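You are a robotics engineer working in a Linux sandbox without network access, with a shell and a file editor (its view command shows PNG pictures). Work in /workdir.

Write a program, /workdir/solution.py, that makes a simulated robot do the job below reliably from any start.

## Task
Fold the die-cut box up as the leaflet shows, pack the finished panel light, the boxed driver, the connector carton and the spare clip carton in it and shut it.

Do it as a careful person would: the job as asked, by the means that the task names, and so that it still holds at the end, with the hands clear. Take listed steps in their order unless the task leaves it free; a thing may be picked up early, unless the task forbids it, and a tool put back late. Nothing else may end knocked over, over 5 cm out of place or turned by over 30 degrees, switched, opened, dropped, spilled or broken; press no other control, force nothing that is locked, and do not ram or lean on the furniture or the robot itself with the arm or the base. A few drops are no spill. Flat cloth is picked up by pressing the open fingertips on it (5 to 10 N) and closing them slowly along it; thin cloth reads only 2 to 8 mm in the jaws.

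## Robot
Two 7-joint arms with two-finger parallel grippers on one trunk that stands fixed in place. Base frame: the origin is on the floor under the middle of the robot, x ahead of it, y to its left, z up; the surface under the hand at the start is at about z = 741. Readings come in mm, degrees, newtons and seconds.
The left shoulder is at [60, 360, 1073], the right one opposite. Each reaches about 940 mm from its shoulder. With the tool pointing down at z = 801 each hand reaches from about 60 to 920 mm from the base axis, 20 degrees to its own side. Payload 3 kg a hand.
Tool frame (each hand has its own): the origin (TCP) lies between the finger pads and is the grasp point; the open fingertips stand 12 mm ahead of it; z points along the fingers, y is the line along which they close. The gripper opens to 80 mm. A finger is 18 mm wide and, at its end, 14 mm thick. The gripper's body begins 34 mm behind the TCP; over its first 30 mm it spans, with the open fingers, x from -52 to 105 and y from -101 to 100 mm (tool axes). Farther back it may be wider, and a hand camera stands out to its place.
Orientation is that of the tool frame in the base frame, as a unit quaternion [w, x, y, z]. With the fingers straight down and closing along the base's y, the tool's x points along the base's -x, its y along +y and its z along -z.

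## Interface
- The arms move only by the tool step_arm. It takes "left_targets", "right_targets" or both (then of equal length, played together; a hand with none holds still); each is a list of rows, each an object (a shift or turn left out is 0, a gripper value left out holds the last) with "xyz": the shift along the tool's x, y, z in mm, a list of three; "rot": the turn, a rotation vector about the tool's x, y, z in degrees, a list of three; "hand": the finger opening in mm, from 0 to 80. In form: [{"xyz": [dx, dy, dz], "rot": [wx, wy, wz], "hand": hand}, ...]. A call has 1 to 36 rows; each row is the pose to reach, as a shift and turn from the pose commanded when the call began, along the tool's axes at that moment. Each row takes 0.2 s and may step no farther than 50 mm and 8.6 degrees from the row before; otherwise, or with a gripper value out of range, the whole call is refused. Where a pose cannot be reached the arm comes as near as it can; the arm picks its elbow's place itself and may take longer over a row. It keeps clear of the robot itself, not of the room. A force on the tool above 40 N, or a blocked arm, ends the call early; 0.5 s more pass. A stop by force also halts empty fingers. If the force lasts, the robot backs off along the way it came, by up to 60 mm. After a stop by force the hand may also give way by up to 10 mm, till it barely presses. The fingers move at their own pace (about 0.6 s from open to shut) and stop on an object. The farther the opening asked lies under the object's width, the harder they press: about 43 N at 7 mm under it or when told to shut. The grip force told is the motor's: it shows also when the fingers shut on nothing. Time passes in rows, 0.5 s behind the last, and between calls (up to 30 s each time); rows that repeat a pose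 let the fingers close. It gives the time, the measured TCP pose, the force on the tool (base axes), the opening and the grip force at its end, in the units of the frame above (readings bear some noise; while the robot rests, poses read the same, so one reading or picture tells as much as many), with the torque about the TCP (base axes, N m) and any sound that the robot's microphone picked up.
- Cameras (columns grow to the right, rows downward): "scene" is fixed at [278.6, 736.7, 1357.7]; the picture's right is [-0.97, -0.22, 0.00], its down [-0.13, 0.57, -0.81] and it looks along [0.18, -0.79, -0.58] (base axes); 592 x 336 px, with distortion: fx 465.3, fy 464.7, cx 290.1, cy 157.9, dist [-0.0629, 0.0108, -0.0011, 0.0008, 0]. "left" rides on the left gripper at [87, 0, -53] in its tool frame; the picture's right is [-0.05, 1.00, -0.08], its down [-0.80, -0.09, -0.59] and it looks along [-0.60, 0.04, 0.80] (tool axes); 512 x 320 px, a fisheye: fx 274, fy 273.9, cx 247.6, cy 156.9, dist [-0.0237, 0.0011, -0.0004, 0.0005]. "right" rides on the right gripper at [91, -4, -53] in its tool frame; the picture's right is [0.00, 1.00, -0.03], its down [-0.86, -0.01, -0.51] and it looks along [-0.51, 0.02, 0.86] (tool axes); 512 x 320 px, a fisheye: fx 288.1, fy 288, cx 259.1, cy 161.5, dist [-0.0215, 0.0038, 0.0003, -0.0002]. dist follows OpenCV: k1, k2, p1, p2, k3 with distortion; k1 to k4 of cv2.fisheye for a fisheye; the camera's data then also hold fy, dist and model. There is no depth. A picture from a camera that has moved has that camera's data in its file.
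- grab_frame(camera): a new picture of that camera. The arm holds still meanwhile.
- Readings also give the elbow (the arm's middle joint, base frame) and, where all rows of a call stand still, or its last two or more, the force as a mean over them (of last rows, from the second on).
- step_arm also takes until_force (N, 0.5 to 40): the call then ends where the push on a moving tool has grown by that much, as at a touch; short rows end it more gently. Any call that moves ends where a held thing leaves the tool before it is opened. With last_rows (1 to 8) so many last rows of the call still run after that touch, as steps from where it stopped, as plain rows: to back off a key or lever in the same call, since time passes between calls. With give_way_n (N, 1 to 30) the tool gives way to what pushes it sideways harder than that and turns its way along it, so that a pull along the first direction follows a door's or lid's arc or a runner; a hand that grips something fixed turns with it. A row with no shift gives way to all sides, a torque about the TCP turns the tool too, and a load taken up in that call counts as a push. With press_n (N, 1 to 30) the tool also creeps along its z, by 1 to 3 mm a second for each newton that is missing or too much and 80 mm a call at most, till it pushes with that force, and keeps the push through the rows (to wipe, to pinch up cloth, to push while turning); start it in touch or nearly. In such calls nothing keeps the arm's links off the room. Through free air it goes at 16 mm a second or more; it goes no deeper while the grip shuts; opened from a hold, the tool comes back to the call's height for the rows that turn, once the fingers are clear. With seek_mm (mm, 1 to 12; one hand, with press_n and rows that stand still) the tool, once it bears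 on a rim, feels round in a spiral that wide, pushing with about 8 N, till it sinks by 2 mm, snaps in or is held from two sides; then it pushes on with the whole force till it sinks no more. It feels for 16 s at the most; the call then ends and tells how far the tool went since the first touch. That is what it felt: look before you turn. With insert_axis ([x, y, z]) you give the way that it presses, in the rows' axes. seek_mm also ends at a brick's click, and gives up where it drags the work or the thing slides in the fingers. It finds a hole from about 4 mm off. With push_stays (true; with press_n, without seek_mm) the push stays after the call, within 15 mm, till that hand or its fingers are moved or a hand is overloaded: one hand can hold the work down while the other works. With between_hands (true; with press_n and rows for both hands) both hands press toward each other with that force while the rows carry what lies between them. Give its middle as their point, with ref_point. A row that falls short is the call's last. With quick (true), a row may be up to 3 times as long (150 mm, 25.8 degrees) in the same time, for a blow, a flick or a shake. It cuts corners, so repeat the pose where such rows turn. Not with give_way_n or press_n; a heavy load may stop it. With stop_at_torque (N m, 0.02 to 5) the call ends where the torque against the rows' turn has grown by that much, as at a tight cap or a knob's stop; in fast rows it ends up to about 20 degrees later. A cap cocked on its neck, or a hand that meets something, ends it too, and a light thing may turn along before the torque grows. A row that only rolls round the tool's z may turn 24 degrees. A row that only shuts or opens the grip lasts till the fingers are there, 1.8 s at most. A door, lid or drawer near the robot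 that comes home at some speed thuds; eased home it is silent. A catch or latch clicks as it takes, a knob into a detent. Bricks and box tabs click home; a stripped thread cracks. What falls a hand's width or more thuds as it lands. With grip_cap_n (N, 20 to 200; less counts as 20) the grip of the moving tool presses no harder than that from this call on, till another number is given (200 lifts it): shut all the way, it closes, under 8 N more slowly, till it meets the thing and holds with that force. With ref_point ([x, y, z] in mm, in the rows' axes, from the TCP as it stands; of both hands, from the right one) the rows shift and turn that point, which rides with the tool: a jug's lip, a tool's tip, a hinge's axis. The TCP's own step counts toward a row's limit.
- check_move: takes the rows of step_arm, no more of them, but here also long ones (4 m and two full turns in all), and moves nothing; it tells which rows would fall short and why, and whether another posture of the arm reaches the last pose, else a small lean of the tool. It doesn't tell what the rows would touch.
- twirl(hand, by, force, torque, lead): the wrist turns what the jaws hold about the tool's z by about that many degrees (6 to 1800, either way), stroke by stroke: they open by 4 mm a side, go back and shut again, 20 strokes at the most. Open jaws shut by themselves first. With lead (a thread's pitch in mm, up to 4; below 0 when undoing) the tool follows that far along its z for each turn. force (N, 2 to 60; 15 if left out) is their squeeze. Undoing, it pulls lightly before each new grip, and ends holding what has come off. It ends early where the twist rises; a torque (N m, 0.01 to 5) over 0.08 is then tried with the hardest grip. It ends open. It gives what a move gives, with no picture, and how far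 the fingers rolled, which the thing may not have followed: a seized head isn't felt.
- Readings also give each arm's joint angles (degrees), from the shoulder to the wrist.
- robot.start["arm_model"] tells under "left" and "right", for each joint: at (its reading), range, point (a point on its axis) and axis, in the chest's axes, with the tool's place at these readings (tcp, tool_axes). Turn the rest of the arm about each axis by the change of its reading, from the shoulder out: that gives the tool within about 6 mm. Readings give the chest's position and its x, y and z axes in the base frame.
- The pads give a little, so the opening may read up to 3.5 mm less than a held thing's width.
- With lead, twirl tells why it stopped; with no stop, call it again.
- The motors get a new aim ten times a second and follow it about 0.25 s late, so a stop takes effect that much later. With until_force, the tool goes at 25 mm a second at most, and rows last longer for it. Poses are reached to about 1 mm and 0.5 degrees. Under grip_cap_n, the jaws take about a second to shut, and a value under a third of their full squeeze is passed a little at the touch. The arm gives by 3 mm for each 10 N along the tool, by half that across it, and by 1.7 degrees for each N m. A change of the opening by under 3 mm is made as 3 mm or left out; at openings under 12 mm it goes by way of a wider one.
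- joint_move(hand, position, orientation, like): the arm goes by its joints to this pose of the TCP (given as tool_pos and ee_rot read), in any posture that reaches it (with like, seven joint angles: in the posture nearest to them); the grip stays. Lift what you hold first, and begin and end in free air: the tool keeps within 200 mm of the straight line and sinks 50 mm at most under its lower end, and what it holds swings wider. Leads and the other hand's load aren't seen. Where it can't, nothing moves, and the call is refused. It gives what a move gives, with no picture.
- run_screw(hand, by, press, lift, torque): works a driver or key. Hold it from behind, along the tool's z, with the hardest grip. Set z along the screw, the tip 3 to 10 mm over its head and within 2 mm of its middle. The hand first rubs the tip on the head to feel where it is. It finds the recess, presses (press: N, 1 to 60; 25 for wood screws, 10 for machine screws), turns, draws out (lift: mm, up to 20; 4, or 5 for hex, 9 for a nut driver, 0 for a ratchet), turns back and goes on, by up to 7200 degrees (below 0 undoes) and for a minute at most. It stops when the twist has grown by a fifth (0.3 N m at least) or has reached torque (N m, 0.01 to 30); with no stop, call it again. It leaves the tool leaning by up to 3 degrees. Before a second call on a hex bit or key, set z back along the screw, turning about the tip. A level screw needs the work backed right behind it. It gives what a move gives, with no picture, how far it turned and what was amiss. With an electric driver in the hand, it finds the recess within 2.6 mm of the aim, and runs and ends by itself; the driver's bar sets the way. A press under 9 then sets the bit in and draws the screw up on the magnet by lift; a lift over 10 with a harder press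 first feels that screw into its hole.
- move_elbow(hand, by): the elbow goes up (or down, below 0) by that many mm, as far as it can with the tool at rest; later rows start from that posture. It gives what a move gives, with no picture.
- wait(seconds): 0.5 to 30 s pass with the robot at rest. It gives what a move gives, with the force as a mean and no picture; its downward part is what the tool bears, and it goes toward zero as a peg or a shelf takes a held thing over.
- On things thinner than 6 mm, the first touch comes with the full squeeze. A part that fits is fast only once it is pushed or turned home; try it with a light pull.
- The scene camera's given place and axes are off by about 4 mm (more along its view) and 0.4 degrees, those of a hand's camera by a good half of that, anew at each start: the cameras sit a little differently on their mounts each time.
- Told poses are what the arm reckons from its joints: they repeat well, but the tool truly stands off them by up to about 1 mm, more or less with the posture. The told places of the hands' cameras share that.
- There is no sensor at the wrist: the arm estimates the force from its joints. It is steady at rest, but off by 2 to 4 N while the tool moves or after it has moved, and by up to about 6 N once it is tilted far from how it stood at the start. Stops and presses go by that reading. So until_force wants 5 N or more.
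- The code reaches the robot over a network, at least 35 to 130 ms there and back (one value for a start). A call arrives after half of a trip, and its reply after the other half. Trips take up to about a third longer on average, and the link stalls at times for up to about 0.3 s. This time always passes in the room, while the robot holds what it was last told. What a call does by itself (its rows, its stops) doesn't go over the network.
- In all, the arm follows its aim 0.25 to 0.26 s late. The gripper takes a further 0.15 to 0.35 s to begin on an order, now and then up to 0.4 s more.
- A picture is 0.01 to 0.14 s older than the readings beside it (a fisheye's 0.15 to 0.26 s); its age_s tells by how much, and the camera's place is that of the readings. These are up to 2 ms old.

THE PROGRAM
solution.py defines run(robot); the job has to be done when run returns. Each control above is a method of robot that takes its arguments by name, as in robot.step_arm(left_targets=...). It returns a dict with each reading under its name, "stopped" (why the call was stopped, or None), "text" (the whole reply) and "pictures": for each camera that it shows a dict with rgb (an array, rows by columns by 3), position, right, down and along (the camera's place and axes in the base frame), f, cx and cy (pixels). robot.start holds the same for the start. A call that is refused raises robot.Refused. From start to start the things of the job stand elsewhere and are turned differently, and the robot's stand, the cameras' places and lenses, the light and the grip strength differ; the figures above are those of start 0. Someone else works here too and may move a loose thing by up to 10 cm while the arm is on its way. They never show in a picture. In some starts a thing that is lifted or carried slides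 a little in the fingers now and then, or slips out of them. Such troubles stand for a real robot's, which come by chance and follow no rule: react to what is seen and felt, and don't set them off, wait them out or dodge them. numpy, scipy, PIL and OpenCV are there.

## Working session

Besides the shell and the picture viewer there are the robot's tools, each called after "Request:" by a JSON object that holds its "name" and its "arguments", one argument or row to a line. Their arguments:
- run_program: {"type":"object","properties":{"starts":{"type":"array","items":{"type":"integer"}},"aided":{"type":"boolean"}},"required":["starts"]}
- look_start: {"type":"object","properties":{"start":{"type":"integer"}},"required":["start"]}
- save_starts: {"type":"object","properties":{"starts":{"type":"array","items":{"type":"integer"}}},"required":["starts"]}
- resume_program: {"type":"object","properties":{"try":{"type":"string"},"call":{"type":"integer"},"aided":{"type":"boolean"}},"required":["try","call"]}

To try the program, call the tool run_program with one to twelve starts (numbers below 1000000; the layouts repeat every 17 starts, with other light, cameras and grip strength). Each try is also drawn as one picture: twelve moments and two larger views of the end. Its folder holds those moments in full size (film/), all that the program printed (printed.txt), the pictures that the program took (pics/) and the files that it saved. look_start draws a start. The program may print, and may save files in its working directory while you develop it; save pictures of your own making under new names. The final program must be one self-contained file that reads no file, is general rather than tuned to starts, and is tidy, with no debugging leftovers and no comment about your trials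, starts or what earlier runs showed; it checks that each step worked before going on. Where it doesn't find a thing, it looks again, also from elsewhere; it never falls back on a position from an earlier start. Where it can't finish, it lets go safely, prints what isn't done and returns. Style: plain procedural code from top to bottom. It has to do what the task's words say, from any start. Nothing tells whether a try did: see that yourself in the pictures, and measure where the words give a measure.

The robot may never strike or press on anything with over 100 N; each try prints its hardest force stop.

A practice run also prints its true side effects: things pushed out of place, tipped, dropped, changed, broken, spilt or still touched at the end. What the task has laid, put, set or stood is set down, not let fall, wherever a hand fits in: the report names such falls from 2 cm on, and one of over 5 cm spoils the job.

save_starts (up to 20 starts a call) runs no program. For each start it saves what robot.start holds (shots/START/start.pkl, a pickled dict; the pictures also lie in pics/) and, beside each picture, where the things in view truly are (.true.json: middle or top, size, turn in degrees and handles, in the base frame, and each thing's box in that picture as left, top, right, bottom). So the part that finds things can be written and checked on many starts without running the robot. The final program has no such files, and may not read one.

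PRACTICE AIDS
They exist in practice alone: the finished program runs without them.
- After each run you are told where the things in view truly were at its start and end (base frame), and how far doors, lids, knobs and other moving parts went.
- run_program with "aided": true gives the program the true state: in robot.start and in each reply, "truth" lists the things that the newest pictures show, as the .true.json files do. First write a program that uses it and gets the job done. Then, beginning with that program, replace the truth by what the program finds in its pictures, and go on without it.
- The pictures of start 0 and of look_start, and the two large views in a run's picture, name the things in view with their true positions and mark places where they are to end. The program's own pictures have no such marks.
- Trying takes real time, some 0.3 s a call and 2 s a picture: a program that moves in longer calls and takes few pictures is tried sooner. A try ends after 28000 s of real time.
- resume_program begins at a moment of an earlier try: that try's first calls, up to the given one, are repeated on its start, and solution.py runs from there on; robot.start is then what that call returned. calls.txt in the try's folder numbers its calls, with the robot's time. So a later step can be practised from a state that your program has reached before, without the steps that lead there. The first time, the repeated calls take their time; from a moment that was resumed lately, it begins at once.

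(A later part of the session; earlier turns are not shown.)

```bash
cd /workdir && ls && wc -l s1.py s2.py s3.py s4.py dev.py && cat s1.py
```

```text
B.py
E.py
L.sh
S.sh
cam.py
dev.py
dry.py
f1.py
f2.py
f3.py
f4.py
f5.py
kin.py
lib0.py
lib1.py
m.py
m_close.py
m_full.py
mont.py
off.py
old
opt.py
ortho.py
pics
runs
s1.py
s2.py
s3.py
s4.py
shots
solution.py
start0
t1.py
t2.py
t3.py
t4.py
t5.py
t6.py
t7.py
t8.py
t9.py
tile.py
tr.py
v
x1.py
  277 s1.py
  447 s2.py
  561 s3.py
  237 s4.py
  127 dev.py
 1649 total
"""Fold the die-cut box, pack the panel light and its three cartons in it, and shut it.

Box frame (mm): the origin is on the table under the middle of the box's floor, u runs across the
box away from the robot, v runs from the lid toward the front wall, and z is up.
A pose is (position, rotation matrix), with the finger opening as an optional third part.
"""
from contextlib import suppress
from types import SimpleNamespace

import cv2
import numpy as np
from scipy import ndimage
from scipy.spatial.transform import Rotation

UP = np.array([0.0, 0.0, 1.0])
HANDS = ('left', 'right')
SIDE = {'left': 1, 'right': -1}
OTHER = {'left': 'right', 'right': 'left'}
TIP = 12.4      # how far the fingertips stand ahead of the TCP
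FINGER = 14.0   # thickness of a fingertip

job = SimpleNamespace()


class Stuck(Exception):
    """A step of the job did not work."""


# ---------------------------------------------------------------- geometry

def norm(vector):
    return np.linalg.norm(vector, axis=-1)


def heading(degrees):
    return np.array([np.cos(np.radians(degrees)), np.sin(np.radians(degrees))])


def bearing(vector):
    return np.degrees(np.arctan2(vector[1], vector[0]))


def spin(axis, degrees):
    return cv2.Rodrigues(np.asarray(axis, float) / norm(axis) * np.radians(degrees))[0]


def orient(azimuth, lean_x=0, lean_y=0):
    """The tool pointing down, its camera toward the azimuth, its wrist leaning toward x and y."""
    lean = Rotation.from_rotvec([-lean_y, lean_x, 0], degrees=True).as_matrix()
    return lean @ spin(UP, azimuth) @ np.diag([1.0, -1.0, -1.0])


def orient_angles(hand, rotation):
    """The inverse of orient, with the azimuth in the range that this wrist can turn through."""
    wrist = -rotation[:, 2]
    lean = heading(bearing(wrist)) * bearing([wrist[2], norm(wrist[:2])])
    camera = Rotation.from_rotvec([lean[1], -lean[0], 0], degrees=True).apply(rotation[:, 0])
    lowest = -70 if hand == 'left' else 70
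    return np.array([(bearing(camera) - lowest) % 360 + lowest, *lean])


def box_vector(u, v, z):
    return spin(UP, job.yaw) @ np.array([u, v, z], float)


def box_point(u, v, z):
    return job.origin + box_vector(u, v, z)


def box_orient(azimuth, lean_u=0, lean_v=0):
    return spin(UP, job.yaw) @ orient(azimuth, lean_u, lean_v)


def in_box(point):
    return (point - job.origin) @ spin(UP, job.yaw)


def shifted(pose, shift):
    return (pose[0] + shift, *pose[1:])


def opened(pose, width):
    return pose[0], pose[1], width


# ---------------------------------------------------------------- moving the arms

def reading(hand, name):
    return np.array(job.reply[f'{hand}_{name}'], float)


def tool_pose(hand):
    return reading(hand, 'tool_pos'), Rotation.from_quat(np.roll(reading(hand, 'ee_rot'), -1)).as_matrix()


def rows_through(ways, step, turn):
    """Cut the ways of one or both hands into rows of at most step mm and turn degrees."""
    rows = {hand: [job.aim[hand]] for hand in ways}
    for goals in zip(*ways.values()):
        legs = [(hand, rows[hand][-1][0], orient_angles(hand, rows[hand][-1][1]), goal, orient_angles(hand, goal[1]))
                for hand, goal in zip(ways, goals)]
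        need = max(max(norm(goal[0] - p) / step, norm(b - a) / turn) for _, p, a, goal, b in legs)
        count = max(1, int(np.ceil(need - 1e-6)))
        for hand, p, a, goal, b in legs:
            for t in np.arange(1, count + 1) / count:
                rows[hand].append((p + (goal[0] - p) * t, orient(*(a + (b - a) * t)), *goal[2:]))
    return {hand: poses[1:] for hand, poses in rows.items()}


def row_from(origin, pose):
    row = {'xyz': ((pose[0] - origin[0]) @ origin[1]).tolist(),
           'rot': Rotation.from_matrix(origin[1].T @ pose[1]).as_rotvec(degrees=True).tolist()}
    if len(pose) > 2:
        row['hand'] = float(np.clip(pose[2], 0, 80))
    return row


def move(ways, step=40, turn=7.2, **options):
    """Play the ways of one or both hands. Returns whether a force stopped them."""
    rows = rows_through(ways, step, turn)
    for first in range(0, len(next(iter(rows.values()))), 36):
        for hand in ways:
            part = rows[hand][first:first + 36]
            options[f'{hand}_targets'] = [row_from(job.aim[hand], pose) for pose in part]
            job.aim[hand] = part[-1][:2]
        job.reply = job.robot.step_arm(**options)
        job.heard += job.reply['text'].partition('heard:')[2].partition('\n')[0]
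        stopped, short = bool(job.reply['stopped']), 'out of reach' in job.reply['text']
        miss = max(norm(tool_pose(hand)[0] - job.aim[hand][0]) for hand in ways)
        if stopped or short or 'press_n' in options:
            job.aim.update({hand: tool_pose(hand) for hand in ways})
        if stopped and 'held thing left' in job.reply['stopped']:
            done = first + int(job.reply['stopped'].partition('row')[2].split()[0]) - 1
            return move({hand: rows[hand][done:] for hand in ways}, step, turn, **options)
        if stopped:
            return True
        if short and miss > 6:
            raise Stuck('a hand cannot reach')
    return False


def go(hand, way, **options):
    return move({hand: way}, **options)


def travel(hand, way, **options):
    """Move along a way that ends in free air, and wait there for the fingers."""
    if go(hand, way, **options):
        raise Stuck(f'the {hand} hand met something')
    if len(way[-1]) > 2 and abs(reading(hand, 'grip_width') - way[-1][2]) > 3:
        set_fingers(hand, way[-1][2])
    job.aim[hand] = tool_pose(hand)


def feel(hand, pose):
    """Creep toward a pose until something is touched."""
    return go(hand, [pose], step=1.5, until_force=5)


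def set_fingers(hand, width, **options):
    go(hand, [opened(job.aim[hand], width)] * 5, **options)
    return reading(hand, 'grip_width')


def arm_pose(hand, joints):
    """The tool's pose and the joints' points and axes at these joint angles."""
    model = job.arms[hand]
    rotation, shift = np.transpose(job.reply['chest axes']), np.array(job.reply['chest position'])
    points, axes = [], []
    for angle, zero, point, axis in zip(joints, model['at'], model['point'], model['axis']):
        points.append(rotation @ point + shift)
        axes.append(rotation @ axis)
        turn = spin(axes[-1], angle - zero)
        rotation, shift = turn @ rotation, turn @ (shift - points[-1]) + points[-1]
    tcp = rotation @ model['tcp'] + shift
    return tcp, rotation @ np.transpose(model['tool_axes']), np.array(points), np.array(axes)


def arm_posture(hand, pose, elbow):
    """Joint angles that reach a pose with the arm upright and its third joint at elbow."""
    azimuth, *lean = orient_angles(hand, pose[1])
    toward = -SIDE[hand] * bearing(pose[0] - job.arms[hand]['point'][0])
    joints = np.array([toward, 25, 0, 115, 0, 40, SIDE[hand] * (azimuth - 180) + toward])
    for share in np.clip(np.linspace(-0.5, 1.5, 40), 0, 1):
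        joints[2] = elbow * share
        tcp, rotation, points, axes = arm_pose(hand, joints)
        twist = Rotation.from_matrix(orient(azimuth, *np.multiply(lean, share)) @ rotation.T).as_rotvec()
        slopes = np.hstack([np.cross(axes, tcp - points), 300 * axes]).T
        slopes[:, 2] = 0
        change = slopes.T @ np.linalg.solve(slopes @ slopes.T + 200 * np.eye(6), np.r_[pose[0] - tcp, 300 * twist])
        joints += np.clip(np.degrees(change), -15, 15)
    return joints


def set_elbow(hand, elbow):
    """Undo the elbow's drift; a larger value swings it out, away from the other arm."""
    if abs(reading(hand, 'joint angles')[2] - elbow) > 12:
        position, rotation = job.aim[hand]
        quaternion = np.roll(Rotation.from_matrix(rotation).as_quat(), 1)
        try:
            job.reply = job.robot.joint_move(hand=hand, position=position.tolist(), orientation=quaternion.tolist(),
                                             like=arm_posture(hand, job.aim[hand], elbow).tolist())
        except job.robot.Refused:
            return
        job.aim[hand] = tool_pose(hand)


def raised(pose, height):
    return shifted(pose, UP * max(0, job.origin[2] + height - pose[0][2]))


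def way_out(hand, pose):
    """From above the box out to the hand's own side, clear of its shoulder, the other arm and the lamp."""
    u, v, z = in_box(pose[0])
    side = SIDE[hand]
    low = min(135, in_box(job.rack)[1] - 150) if hand == 'left' else 135
    low = side * max(side * v + 15, low)
    points = [box_point(u, *place) for place in ((v + 15 * side, z), (low, z + 20), (low + 20 * side, max(z, 205)))]
    for point in points[1:]:
        point[0] = max(point[0], 60 + np.sqrt(max(380 ** 2 - (point[1] - 360 * side) ** 2, 0)))
    return [(point, *pose[1:]) for point in points]


def stand_aside(hand, v=230):
    """Take a hand to its own side, from where its camera overlooks the box."""
    job.aim[hand] = tool_pose(hand)
    if in_box(job.aim[hand][0])[2] < 200:
        above = raised(job.aim[hand], 105)
        way = way_out(hand, above)
        travel(hand, [above] + way[:2])
        set_elbow(hand, 5)
        travel(hand, way[2:])
    travel(hand, [(box_point(30, SIDE[hand] * v, 235), box_orient(180 - 90 * SIDE[hand]), 80)])


def hover(hand, pose, height=100, elbow=None):
    """Bring a hand to a pose at the box, coming down on it from this height."""
    above = raised(pose, height)
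    way = [raised(job.aim[hand], height)]
    if in_box(way[0][0])[2] > 200:
        way += way_out(hand, above)[:0:-1]
    travel(hand, way + [above])
    if elbow is not None:
        set_elbow(hand, elbow)
    travel(hand, [pose], step=25)


def on_card(u, v, rotation, height):
    """The pose with the shut fingers' lowest corner at this height."""
    sink = min((rotation @ [x, y, TIP])[2] for x in (-9, 9) for y in (-FINGER, FINGER))
    return box_point(u, v, height - sink), rotation, 0


def touch_card(hand, u, v, rotation, height=100, elbow=None):
    """Set the shut fingers on flat card. Returns the force that was read above it."""
    hover(hand, on_card(u, v, rotation, height), height, elbow)
    idle = reading(hand, 'ft_force')
    travel(hand, [on_card(u, v, rotation, 14)], step=25)
    idle = (idle + reading(hand, 'ft_force')) / 2
    if not feel(hand, on_card(u, v, rotation, -10)):
        raise Stuck('the card was not felt')
    return idle


def hold_down(hand, u, v, rotation, newtons, height=100, elbow=None):
    idle = touch_card(hand, u, v, rotation, height, elbow)
    job.hold = idle, hand, u, v, rotation, newtons
    go(hand, [job.aim[hand]] * 12, press_n=float(newtons - idle @ rotation[:, 2]), push_stays=True)


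def keep_holding():
    """Take hold anew if the holding hand has eased off or the card has slid under it."""
    idle, hand, u, v, rotation, newtons = job.hold
    slid = norm((tool_pose(hand)[0] - on_card(u, v, rotation, 0)[0])[:2])
    if (reading(hand, 'ft_force') - idle)[2] < 0.6 * newtons or slid > 10:
        job.aim[hand] = tool_pose(hand)
        hold_down(hand, u, v, rotation, newtons, 30)
```

```bash
cd /workdir && cat s3.py
```

```text
# ---------------------------------------------------------------- getting ready

ELBOW = {'left': 10, 'right': 38}
SHOULDER = np.array([60.0, -360.0])


def survey():
    """Look over the table and find the blank, the panel light and the cartons."""
    for shift in (0, -70, 60):
        views = []
        for x, lean, *places in ((440, 20, 230, -360), (570, 10, 380, -280), (690, 0, 180, -450)):
            for hand, y in zip(HANDS, places):
                travel(hand, [(np.array([x + shift, y + shift, 1080.0]), orient(180, lean), 80)])
            views += [take_view(hand) for hand in HANDS]
        job.origin, job.yaw, share = find_blank(views, 741)
        if share < 0.6:
            continue
        map_table(views)
        lamp = find_lamp(views[::2])
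        if lamp is None:
            continue
        job.rack = lamp.middle
        job.cartons = {name: find_carton(name, views[1::2]) for name in CARTONS}
        if all(job.cartons.values()):
            return
    raise Stuck('not everything was found')


def plan_places():
    """Where the box is to stand (x, y, yaw) at each stage: in reach, and clear of the rack and the leaflet."""
    def edge(y):
        return np.polyval(job.edge, y)
    y = min(-40, job.rack[1] - 310)
    job.side_place = np.array([np.clip(480, edge(y) + 125, edge(y) + 140), y, -9])
    y = min(0, job.rack[1] - 345)
    job.tray_place = np.array([np.clip(500, edge(y) + 125, edge(y) + 170), y, -6])
    y = min(90, job.rack[1] - 165)
    job.wing_place = np.array([max(edge(y - 260) + 146, edge(y) + 125, 450), y, -9])
    y = min(0, job.rack[1] - 300)
    job.pack_place = np.array([np.clip(500, edge(y) + 135, edge(y) + 180), y, 0])


def distance_to(mask):
    return ndimage.distance_transform_edt(~mask) * CELL


def at_place(field, points):
    cells = np.clip(np.round((points[..., :2] - GRID[0, 0]) / CELL), 0, np.subtract(field.shape, 1)).astype(int)
    return field[cells[..., 0], cells[..., 1]]


def room_around_blank():
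    """How far each place of the table is from all that the blank will pass over."""
    path = [*np.linspace([*job.origin[:2], job.yaw], job.side_place, 5), job.tray_place, job.wing_place, job.pack_place]
    return distance_to(np.any([covered_by_box(GRID, place, place[2]) for place in path], 0))


def grasp_clearance(name, pose):
    """How far the open hand stays from the leaflet and from the other cartons."""
    half = pose[2] / 2 + FINGER + 3
    hand = np.vstack([block((-9, 9), (-half, half), (TIP, 0)), block((-30, 30), np.arange(-100, 101, 25), (-34,)),
                      block((-52, 106), (-25, 25), (-50, -100))]) @ pose[1].T + pose[0]
    gaps = [norm(hand[:, None, :2] - job.leaflet).min(initial=100) + 10]
    for other in (job.cartons[other] for other in job.cartons if other != name):
        local = (hand - other.foot) @ spin(UP, other.yaw)
        gaps.append(norm(np.maximum(abs(local) - np.multiply(other.size, (0.5, 0.5, 1)), 0)).min())
    return min(gaps)


def choose_grasp(name, spans, leans):
    """The best grasp with the jaws along the carton's length (span 0) or width (span 1), or None."""
    carton = job.cartons[name]
    outward = carton.foot[:2] - SHOULDER
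    options = []
    for span in spans:
        for turn in (90 * span + 90, 90 * span + 270):
            relative = (carton.yaw + turn - bearing(outward) - 85) % 360 + 85
            azimuth = relative + bearing(outward)
            camera_far = np.cos(np.radians(relative)) > 0
            for lean in leans if relative < 378 and 100 < azimuth < 420 else ():
                toward = heading(azimuth + 180 * camera_far)
                pose = (carton.foot + max(20, carton.size[2] - 6) * UP, orient(azimuth, *toward * lean),
                        min(carton.size[span] + 20, 80))
                reach = norm(outward + 210 * np.sin(np.radians(lean)) * toward)
                clearance = grasp_clearance(name, pose)
                if reach < 772 and clearance > 4 and (camera_far or lean <= 20):
                    options.append((lean + pose[2] / 4 + abs(relative - 200) / 20 - 3 * min(clearance, 20), pose))
    return min(options, key=lambda option: option[0])[1] if options else None


def spot_carton(name):
    """Look at a carton from close by, and around for it if it is no longer there."""
    last = job.cartons[name].foot[:2]
    places = [last, last + [50, -40], job.aim['right'][0][:2], box_point(-40, -200, 0)[:2], box_point(-40, 0, 0)[:2]]
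    places += [np.array([np.polyval(job.edge, y) + depth, y]) for y in (-350, -550) for depth in (120, 380)]
    for number, place in enumerate(places):
        for height in (300 if number else 180, 180, 200):
            outward = place - [0.4 * height, 0] - SHOULDER
            eye = SHOULDER + outward / norm(outward) * np.clip(norm(outward), 300, 730)
            lean = 20 if norm(outward) < 280 else 0
            above = np.r_[eye, job.origin[2] + height], orient(180, lean), 80
            travel('right', [raised(job.aim['right'], 180), above])
            set_elbow('right', 0)
            views = [take_view('right')]
            carton = find_carton(name, views)
            if carton is None:
                break
            job.cartons[name], moved, place = carton, norm(carton.foot[:2] - place), carton.foot[:2]
            if height < 300 and moved < 25 and carton.share > 0.8:
                return
    raise Stuck(f'the {name} was not found')


def take_carton(name, grasp):
    """Pick a carton up. Returns whether it is in the fingers."""
    position, rotation, width = grasp
    travel('right', [raised(grasp, 150)])
    set_elbow('right', 0)
    travel('right', [shifted(grasp, 30 * UP)], step=20)
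    if not feel('right', grasp):
        held = set_fingers('right', 0, grip_cap_n=20)
        if held > 15 and abs(min(held + 21, 80) - width) < 4:
            return not go('right', [raised((position, rotation), 95)], step=15) and holds_something('right')
        set_fingers('right', width)
    travel('right', [raised(job.aim['right'], 95)], step=15)
    return False


def holds_something(hand):
    return reading(hand, 'grip_width') > 15 and reading(hand, 'grasp_force') > 5


def set_aside(name, room):
    """Put a carton on a free part of the table that is easy to reach."""
    for _ in range(4):
        spot_carton(name)
        carton, grasp = job.cartons[name], choose_grasp(name, (0, 1), (0, 20, 32, 44))
        if grasp is None:
            break
        reach = norm(GRID - SHOULDER)
        leaflet = np.zeros(room.shape, bool)
        leaflet[tuple(((job.leaflet - GRID[0, 0]) / CELL).astype(int).T)] = True
        margins = [room - 95, distance_to(~job.table) - 55, distance_to(leaflet) - 135, 740 - reach, reach - 330,
                   job.tray_place[1] - 200 - GRID[..., 1], np.full(room.shape, 10)]
        margins += [norm(GRID - other.foot[:2]) - 105 for other in job.cartons.values() if other is not carton]
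        spot = GRID.reshape(-1, 2)[np.argmax(30 * np.min(margins, 0) - norm(GRID - carton.foot[:2]))]
        down = np.r_[spot, grasp[0][2]], grasp[1]
        if take_carton(name, grasp) and not go('right', [raised(down, 95), shifted(down, 18 * UP)], step=20):
            feel('right', shifted(down, -8 * UP))
            carton.foot[:2], placed = spot, holds_something('right')
            set_fingers('right', grasp[2], grip_cap_n=200)
            travel('right', [raised(down, 120)], step=20)
            if placed:
                return
    raise Stuck(f'the {name} could not be moved')


def clear_work_place():
    stand_aside('right')
    touch_card('left', 10, 20, box_orient(180))
    job.origin[2] = job.aim['left'][0][2] - TIP - 3
    stand_aside('left')
    plan_places()
    room = room_around_blank()
    for name, carton in sorted(job.cartons.items(), key=lambda item: at_place(room, item[1].foot)):
        if at_place(room, carton.foot) < 50 + norm(carton.size[:2]) / 2:
            set_aside(name, room)


def look_at_blank():
    for hand in HANDS:
        stand_aside(hand)
    origin, yaw, share = find_blank([take_view(hand) for hand in HANDS], job.origin[2])
    if share < 0.5:
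        raise Stuck('the blank was not found')
    job.origin[:2], job.yaw = origin[:2], yaw


def slide_blank():
    """Slide the blank to the work place under both hands."""
    look_at_blank()
    for _ in range(4):
        touch_card('left', 10, 70, box_orient(180))
        touch_card('right', 60, -190, box_orient(180))
        job.origin[2] = np.mean([job.aim[hand][0][2] for hand in HANDS]) - TIP - 3
        shift, turn = np.r_[job.side_place[:2] - job.origin[:2], 0], job.side_place[2] - job.yaw
        ways = {}
        for hand in HANDS:
            position, rotation = job.aim[hand]
            ways[hand] = [(position - depth * UP, rotation) for depth in (1, 2, 3)]
            for t in np.linspace(0, 1, 6):
                turned = spin(UP, turn * t)
                ways[hand].append((job.origin + shift * t + turned @ (position - job.origin) - 4 * UP, turned @ rotation))
        move(ways, step=8, turn=2)
        for hand in HANDS:
            travel(hand, [raised(job.aim[hand], 105)])
        look_at_blank()
        if norm(job.side_place[:2] - job.origin[:2]) < 12 and abs(job.side_place[2] - job.yaw) < 3:
            return
    raise Stuck('the blank did not slide')


def check_cameras():
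    """Find how each hand's camera truly sits, from views of the flat blank from three sides."""
    views = []
    for hand, v, azimuth in (('left', 60, 0), ('right', -110, 360)):
        views.append(take_view(hand))
        for pose in ((box_point(90, v, 235), box_orient(azimuth)), (box_point(-70, v, 210), box_orient(180, 10))):
            travel(hand, [pose])
            views.append(take_view(hand))
        stand_aside(hand)

    def model(values, view):
        error = values[3:9] if view['hand'] == 'left' else values[9:]
        return box_outline(remounted(view, error), np.r_[values[:2], job.origin[2]], values[2], job.folds)
    values = fit_outline(views, model, np.r_[job.origin[:2], job.yaw, np.zeros(12)],
                         [10, 10, 2] + 2 * [2.5, 2.5, 2.5, 0.25, 0.25, 0.25], (6, 3, 2))
    job.origin[:2], job.yaw, job.mount = values[:2], values[2], {'left': values[3:9], 'right': values[9:]}


# ---------------------------------------------------------------- folding the tray

def end_name(s):
    return 'far' if s > 0 else 'near'


def overlook(hand, u, v, rotation, *creases):
    """Look down on the box with one hand while the other holds it."""
    travel(hand, [raised(job.aim[hand], 100), (box_point(u, v, 165), rotation, 80)])
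    look([hand], *creases)


def lift_edge(hand, edge, out, radius, azimuth, load, rise, onward):
    """Raise a flat panel: push one finger's pad on its cut edge and carry the edge up by friction.

    The ways rise and onward are lists of (mm inward, height, opening, lean toward v).
    Returns whether the edge came along.
    """
    out, corner = box_vector(*out, 0), box_point(*edge, 0)
    overhangs = table_depth(corner) < -18
    upright = spin(np.cross(UP, out), 10 if overhangs else 3) @ box_orient(azimuth)
    finger = np.sign(upright[:, 1] @ out)

    def at(inward, height, width=60, lean=0):
        rotation = spin(box_vector(-1, 0, 0), lean) @ upright
        return corner - out * inward + height * UP - rotation @ [0, finger * width / 2, TIP], rotation, width
    hover(hand, at(-6, 8), 90, ELBOW[hand])
    if feel(hand, at(-6, -5)):
        corner[2] += job.aim[hand][0][2] - at(0, 0)[0][2]
    elif overhangs:
        corner[2], load = corner[2] - 4, 4.5
    push = 4
    stopped = go(hand, [at(-6, -0.7), at(push, -0.7)], step=1.4)
    while not stopped and reading(hand, 'grasp_force') < load and reading(hand, 'ft_force') @ out < 25 and push < 25:
        push += min(4, 1.2 * (load + 0.6 - reading(hand, 'grasp_force')))
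        stopped = go(hand, [at(push, -0.7)], step=1.4)
    arc = [at(push + radius - np.sqrt(radius ** 2 - z ** 2), z) for z in (0.5, *range(2, 23, 2), 25)]
    stopped = stopped or go(hand, arc + [at(push - 3 + x, z) for x, z in rise], step=4)
    lifted = not stopped and reading(hand, 'grasp_force') > 1.2
    if not lifted or go(hand, [at(push - 4 + x, *rest) for x, *rest in onward], step=8):
        go(hand, [at(-6, 34)], step=10)
    return lifted


def overfold(hand, s, crease, width, rotation, tops):
    """Push a raised side or wing far over with the shut fingers, so that it springs back to upright."""
    def at(angle):
        cosine, sine = heading(angle)
        radius = width if angle < 90 else width - 13
        height = max(1.5 + radius * sine - 1.5 * cosine - (13 + 10 * cosine if angle < 90 else 0), 4)
        return box_point(crease[0] + s * (radius * cosine + 1.5 * sine + 9), crease[1], height + TIP), rotation, 0
    travel(hand, [raised(at(20), 90)])
    travel(hand, [at(20)], step=20)
    way = [at(angle) for angle in (35, 45, 55, 65)]
    for top in tops:
        angles = (*np.linspace(80, top - 15, 6), top - 11, top - 8, top - 5, top - 2, top)
        if go(hand, way + [at(angle) for angle in angles]):
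            break
        way = [at(125), at(105)]
    go(hand, [at(125), at(105), at(80), at(65)])


def stand_up(panel, s, crease, width, load, rounds, enough):
    """Fold a side or wing (s = 1: the far one, -1: the near one) until it stands by itself."""
    hand, holder = ('right', 'left')[::s]
    name, (u, v), rotation = f'{end_name(s)} {panel}', crease, box_orient(270 + 90 * s, 0, -14 * s)
    rise = [(14, 0.62 * width), (0.46 * width, 0.72 * width)]
    onward = [(0.67 * width, 0.75 * width, 44, -9 * s), (1.57 * width - 31, 0.78 * width, 28, -16 * s),
              (10, 0.67 * width, 24, -16 * s), (-5, width, 24, -16 * s)]
    hold_down(holder, -46 * s, v + 34 * s, box_orient(270 - 90 * s, -15 * s, 13 * s), 21, elbow=ELBOW[holder])
    for attempt in range(9):
        keep_holding()
        if job.folds[name] > 26:
            overfold(hand, s, (u * s, v - 13 * s), width, rotation, rounds.pop(0))
            job.folds[name] = 83
        elif lift_edge(hand, ((u + width) * s, v), (s, 0), width, 180 + 90 * s, min(load + 0.7 * attempt, 10), rise, onward):
            job.folds[name] = 40
        overlook(hand, 125 * s, v - 13 * s, rotation, name)
        if job.folds[name] > enough or not rounds:
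            break
    if job.folds[name] < enough - 6:
        raise Stuck(f'the {name} does not stay up')
    for each in (hand, holder):
        stand_aside(each, max(230, SIDE[each] * v + 200))
    look(HANDS)


def fold_sides():
    for s in (-1, 1):
        rounds = [np.linspace(147, 154, 6) + 2 * s, np.array([154, 156]) + 2 * s, np.array([157, 159]) + 2 * s]
        stand_up('side', s, (119.5, -10 * s), 53.3, 6.3, rounds, 78)


def pinch_side(v):
    hover('left', (box_point(-120 - 40 * heading(job.folds['near side'])[0], v, 43), box_orient(90), 28), elbow=10)
    if not 0.5 < set_fingers('left', 0, grip_cap_n=200) < 8:
        raise Stuck('the side wall was not gripped')


def let_side_go(aside=230):
    set_fingers('left', 28)
    travel('left', [raised(job.aim['left'], 105)])
    stand_aside('left', aside)


def shift_tray(place):
    """Slide the tray along the table by its near wall."""
    pinch_side(-40)
    job.origin[:2], job.yaw = place[:2], place[2]
    go('left', [(box_point(-120, -40, 43.5), box_orient(90))], step=12, turn=2)
    let_side_go()
    stand_aside('right')
    look(HANDS)


def fold_ear(s, t):
    """Grip an ear and turn it in, then pinch it flat against its side so that it stays square."""
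    hand, side = 'left' if t > 0 else 'right', f'{end_name(s)} side'
    name = f"{end_name(s)} {'front' if t > 0 else 'back'} ear"
    upright = box_orient(180 - 90 * t)
    leaning = box_orient(180 - 90 * t, 3 * s)
    crease = box_point(119.5 * s, 94.3 * t, 1.5) - 40 * leaning[:, 2]

    def turned(angle, width):
        turn = spin(-leaning[:, 2], angle * s * t)
        return crease + turn @ box_vector(0, 38 * t, 0), turn @ leaning, width

    def at(outer_pad, v, width):
        return box_point((outer_pad - width / 2) * s, v * t, 36), upright, width
    keep_holding()
    hover(hand, shifted(turned(0, 56), box_vector(6 * s, 0, 0)), 95, 5)
    go(hand, [turned(0, 30), turned(0, 5), turned(0, 5)])
    go(hand, [turned(angle, 5) for angle in (*np.linspace(0, 120, 18), *np.linspace(120, 60, 10))])
    go(hand, [turned(60, 30)] * 3 + [shifted(turned(60, 30), 45 * UP)])
    for least in (12, 9):
        hover(hand, at(140, 146, 50), 85)
        way = [at(140, 110, 50), at(136, 90, 50), at(128, 80, 50)]
        for width in (40, 30, 20, least):
            way += [opened(way[-1], width)] * 2 + [at(123.5, 68, width)]
        go(hand, way, step=12)
        go(hand, [opened(way[-1], 40)] * 2 + [at(123.5, 68, 40)] + [opened(at(123.5, 68, 40), 80)] * 2, step=12)
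        go(hand, [at(128, 60, 80), at(120, 60, 80), at(120, 60, 80), at(134, 60, 80)], step=4)
        job.folds[name] = 88
        overlook(hand, 100 * s, 115 * t, upright, name, side)
        if job.folds[name] > 80:
            return
    raise Stuck(f'the {name} does not stay in')


def fold_ears():
    shift_tray(job.tray_place)
    for t, holder, v in ((1, 'right', -170), (-1, 'left', 140)):
        hold_down(holder, 0, v, box_orient(180 + 90 * t), 15, elbow=8)
        fold_ear(1, t)
        fold_ear(-1, t)
        stand_aside(OTHER[holder])
        stand_aside(holder)
        look(HANDS)


def crease_front():
    """Stand the raised inner wall up, grip it and carry it round. Returns whether the front wall came along."""
    def pushing(wall, slope, width, gap=0):
        v, z = (99, 0) + 53 * heading(wall) + 58.3 * heading(slope)
        return box_point(0, v + gap - width / 2, z), box_orient(180), width

    def carrying(wall, width):
        return box_point(0, *((97.5, 45) + (55, 47) * heading(wall))), box_orient(180, 0, wall / 15), width
    wall, slope = job.folds['front'], job.folds['front'] + job.folds['ledge'] + 3
    gripped = wall + 0.6 * (100 - slope) * (wall > 10)
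    hover('left', pushing(wall, slope, 50, 12))
    way = [pushing(*stage) for stage in np.linspace((wall, slope, 50), (gripped, 102, 16), 12)]
    go('left', way + way[-1:] * 2 + [shifted(way[-1], box_vector(0, 4, -13)), carrying(gripped, 16)], step=6)
    came = (0.5 < set_fingers('left', 0, grip_cap_n=200) < 8
            and not go('left', [carrying(angle, 0) for angle in np.linspace(gripped, 91, 14)])
            and 0.5 < reading('left', 'grip_width') < 7)
    go('left', [carrying(angle, 0) for angle in np.linspace(90, 50, 6)] if came else [job.aim['left']])
    set_fingers('left', 40)
    go('left', [raised(job.aim['left'], 130)])
    job.folds.update(front=42 if came else 15, ledge=30)
    return came


def raise_front():
    for attempt in range(8):
        keep_holding()
        if job.folds['front'] + job.folds['ledge'] > 20:
            if crease_front():
                overlook('left', -40, 150, box_orient(180), 'ledge')
                return
        elif lift_edge('left', (0, 209), (0, 1), 80, 180, min(5.4 + 0.5 * attempt, 7.5), [(12, 35), (26, 47)],
                       [(42, 53), (52, 54), (30, 49), (10, 34), (-8, 34)]):
            job.folds.update(ledge=33, inner=3)
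        overlook('left', -40, 150, box_orient(180), 'front', 'ledge')
    raise Stuck('the front wall did not fold')


def roll_front():
    """Roll the inner wall over the ears with one finger while the other backs the front wall."""
    def on_inner_wall(wall, slope, radius):
        return ((97.5, 1.5) + 53 * heading(wall) + 7 * heading(wall + min(0.8 * (slope - wall), 90))
                + radius * heading(slope) + 1.5 * heading(slope - 90))

    def pushing(wall, slope, lean, width):
        rotation = box_orient(180, 0, lean)
        return box_point(0, *on_inner_wall(wall, slope, 44)) - rotation @ [0, -width / 2 - FINGER, TIP], rotation, width

    def backing(wall, slope, lean, slack=0):
        contact, outward = on_inner_wall(wall, slope, 28), heading(wall - 90)
        width = (((97.5, 1.5) - contact) @ outward + 1.5) / (heading(-lean) @ outward)
        return on_back_pad(box_point(0, *contact), lean, width + slack)
    keep_holding()
    hover('left', shifted(pushing(42, 72, 5, 30), box_vector(0, 22, 0)), 125)
    jammed = (go('left', [pushing(42, 72, 5, 30), pushing(60, 99, 14, 50), pushing(74, 125, 24, 60), pushing(77, 146, 34, 60)], step=10)
              or go('left', [backing(77, 158, 34, 20)] + [backing(77, 166, 34, slack) for slack in (18, 13, 8, 4, 0, 0)], step=4)
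              or go('left', [backing(78, 178, 32), backing(90, 180, 26)], step=2)
              or go('left', [backing(91, 172, 26), backing(90, 184, 24)], step=2))
    if not jammed:
        travel('right', [shifted(job.aim['right'], box_vector(0, -25, 60))], step=15)
        stand_aside('right')
        jammed = go('left', [backing(90, slope, np.interp(slope, (184, 240), (24, 0))) for slope in np.linspace(186, 245, 20)])
    if jammed:
        raise Stuck('the inner wall jammed')


def lock_front():
    """Squeeze the two walls together and press them down until the tabs click into their slots."""
    upright = box_orient(180)
    go('left', [(box_point(0, 99.5 - w / 2, z), upright, w) for w, z in ((26, 42), (29, 37), (32, 32), (32, 28))], step=3)
    job.heard = ''
    for v in (89, 89, 92, 92, 92):
        go('left', [(box_point(0, v, 28), upright, 30)] * 4)
        if set_fingers('left', 0, grip_cap_n=200) < 10.5:
            break
    go('left', [(box_point(0, 94.5, 28), upright, 30)] * 4)
    set_fingers('left', 0, grip_cap_n=200)
    set_fingers('left', 0, grip_cap_n=20)
    for newtons in (12, 20, 27):
        if job.heard.count('click') < 2:
            go('left', [job.aim['left']] * 10, press_n=newtons)
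    travel('left', [opened(shifted(job.aim['left'], 3 * UP), 40)] * 4 + [raised(job.aim['left'], 105)])
    stand_aside('left')
    if job.heard.count('click') < 2:
        raise Stuck('the tabs did not click home')
    job.folds.update({name: 90 for name in PANELS if job.folds[name]})
    look(HANDS)


def fold_front():
    hold_down('right', 0, -38, box_orient(270, 0, -16), 21, elbow=30)
    raise_front()
    roll_front()
    lock_front()


# ---------------------------------------------------------------- creasing the lid

AJAR = 13       # the angle at which the creased back wall holds the lid off the table


def backward(angle):
    """The direction of a panel behind the tray that has risen by this angle."""
    return box_vector(0, *heading(180 - angle))


def on_lid(angle, distance):
    """A point of the lid's middle line; up to 90 degrees the back wall turns with the lid."""
    return box_point(0, -97.5, 1.5) + 53 * backward(min(angle, 90)) + distance * backward(angle)


def raise_back():
    """Crease the back wall by lifting the lid at its far wing."""
    def at(angle, width):
        grip = on_lid(angle, 117) + box_vector(117, 0, 0) + 30 * backward(angle + 90)
        return grip, box_orient(270, 0, angle - 18), width
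    hover('right', at(0, 30), 110, 25)
    if not 0.5 < set_fingers('right', 0, grip_cap_n=200) < 8:
        raise Stuck('the wing was not gripped')
    go('right', [at(angle, 0) for angle in np.linspace(0, 64, 24)])
    go('right', [at(angle, 0) for angle in np.linspace(60, 20, 9)] + [at(20, 30)] * 4)
    travel('right', [shifted(at(20, 30), 60 * UP)], step=15)
    travel('right', [(box_point(-90, -300, 150), box_orient(180), 80)])
    job.folds['back'] = AJAR
    look(['right'], 'back')
    if job.folds['back'] < 5:
        raise Stuck('the back wall did not crease')


def flap_grip(lid, flap, width, out=26):
    return on_lid(lid, 185.2) + out * backward(lid + flap), box_orient(180, 0, lid + flap - 90), width


def on_back_pad(point, lean, width):
    """The pose that puts the tip of the rear finger's pad at this point."""
    rotation = box_orient(180, 0, lean)
    return point - rotation @ [0, -width / 2, TIP], rotation, width


def behind_lid(angle, distance, lean=-35, width=76):
    return on_back_pad(on_lid(angle, distance) - 1.5 * backward(angle + 90), lean, width)


def hook_under(end):
    """Slip the rear finger under the raised lid, whose end lies this far from its crease."""
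    low = np.degrees(18 / (end + 53))
    travel('right', [raised(job.aim['right'], 150), shifted(behind_lid(low, end + 30), 120 * UP)])
    set_elbow('right', 0)
    travel('right', [behind_lid(2.2 * low, end + 30)], step=15)
    if go('right', [behind_lid(low, end + 25), behind_lid(low, end - 4)], until_force=6, step=3):
        raise Stuck('the finger did not get under the lid')
    go('right', [behind_lid(low, end - 12)], until_force=6, step=3)


def fold_flap():
    """Lift the lid by the flap's end, grip the flap, and fold it over while letting the lid down."""
    hook_under(229.5)
    go('right', [behind_lid(angle, np.interp(angle, (4, 45), (217, 200)), np.interp(angle, (15, 45), (-35, -45)))
                 for angle in np.linspace(5, 45, 16)])
    go('right', [behind_lid(45, 200, -45, width) for width in (60, 44, 28, 12)] + [flap_grip(45, 0, 0)] * 4, step=8)
    if not 0.5 < set_fingers('right', 0) < 8:
        raise Stuck('the flap was not gripped')
    stages = [*np.linspace((45, 0), (AJAR, 90), 24), *np.linspace((AJAR, 97), (AJAR, 118), 4)]
    stages += [*np.linspace((AJAR, 118), (AJAR, 60), 10)]
    if go('right', [flap_grip(*stage, 0) for stage in stages]) or reading('right', 'grip_width') < 0.5:
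        raise Stuck('the flap did not fold')
    job.folds.update(back=AJAR, flap=60)


def crease_lid():
    """Fold the wings, the back wall and the flap. The right hand goes on holding the box by its flap."""
    shift_tray(job.wing_place)
    stand_aside('right', 460)
    for s in (-1, 1):
        stand_up('wing', s, (115, -262), 42.5, 8.5, [[167, 167], [167], [170], [172]], 88)
    shift_tray(job.pack_place)
    pinch_side(70)
    raise_back()
    fold_flap()
    let_side_go()
```

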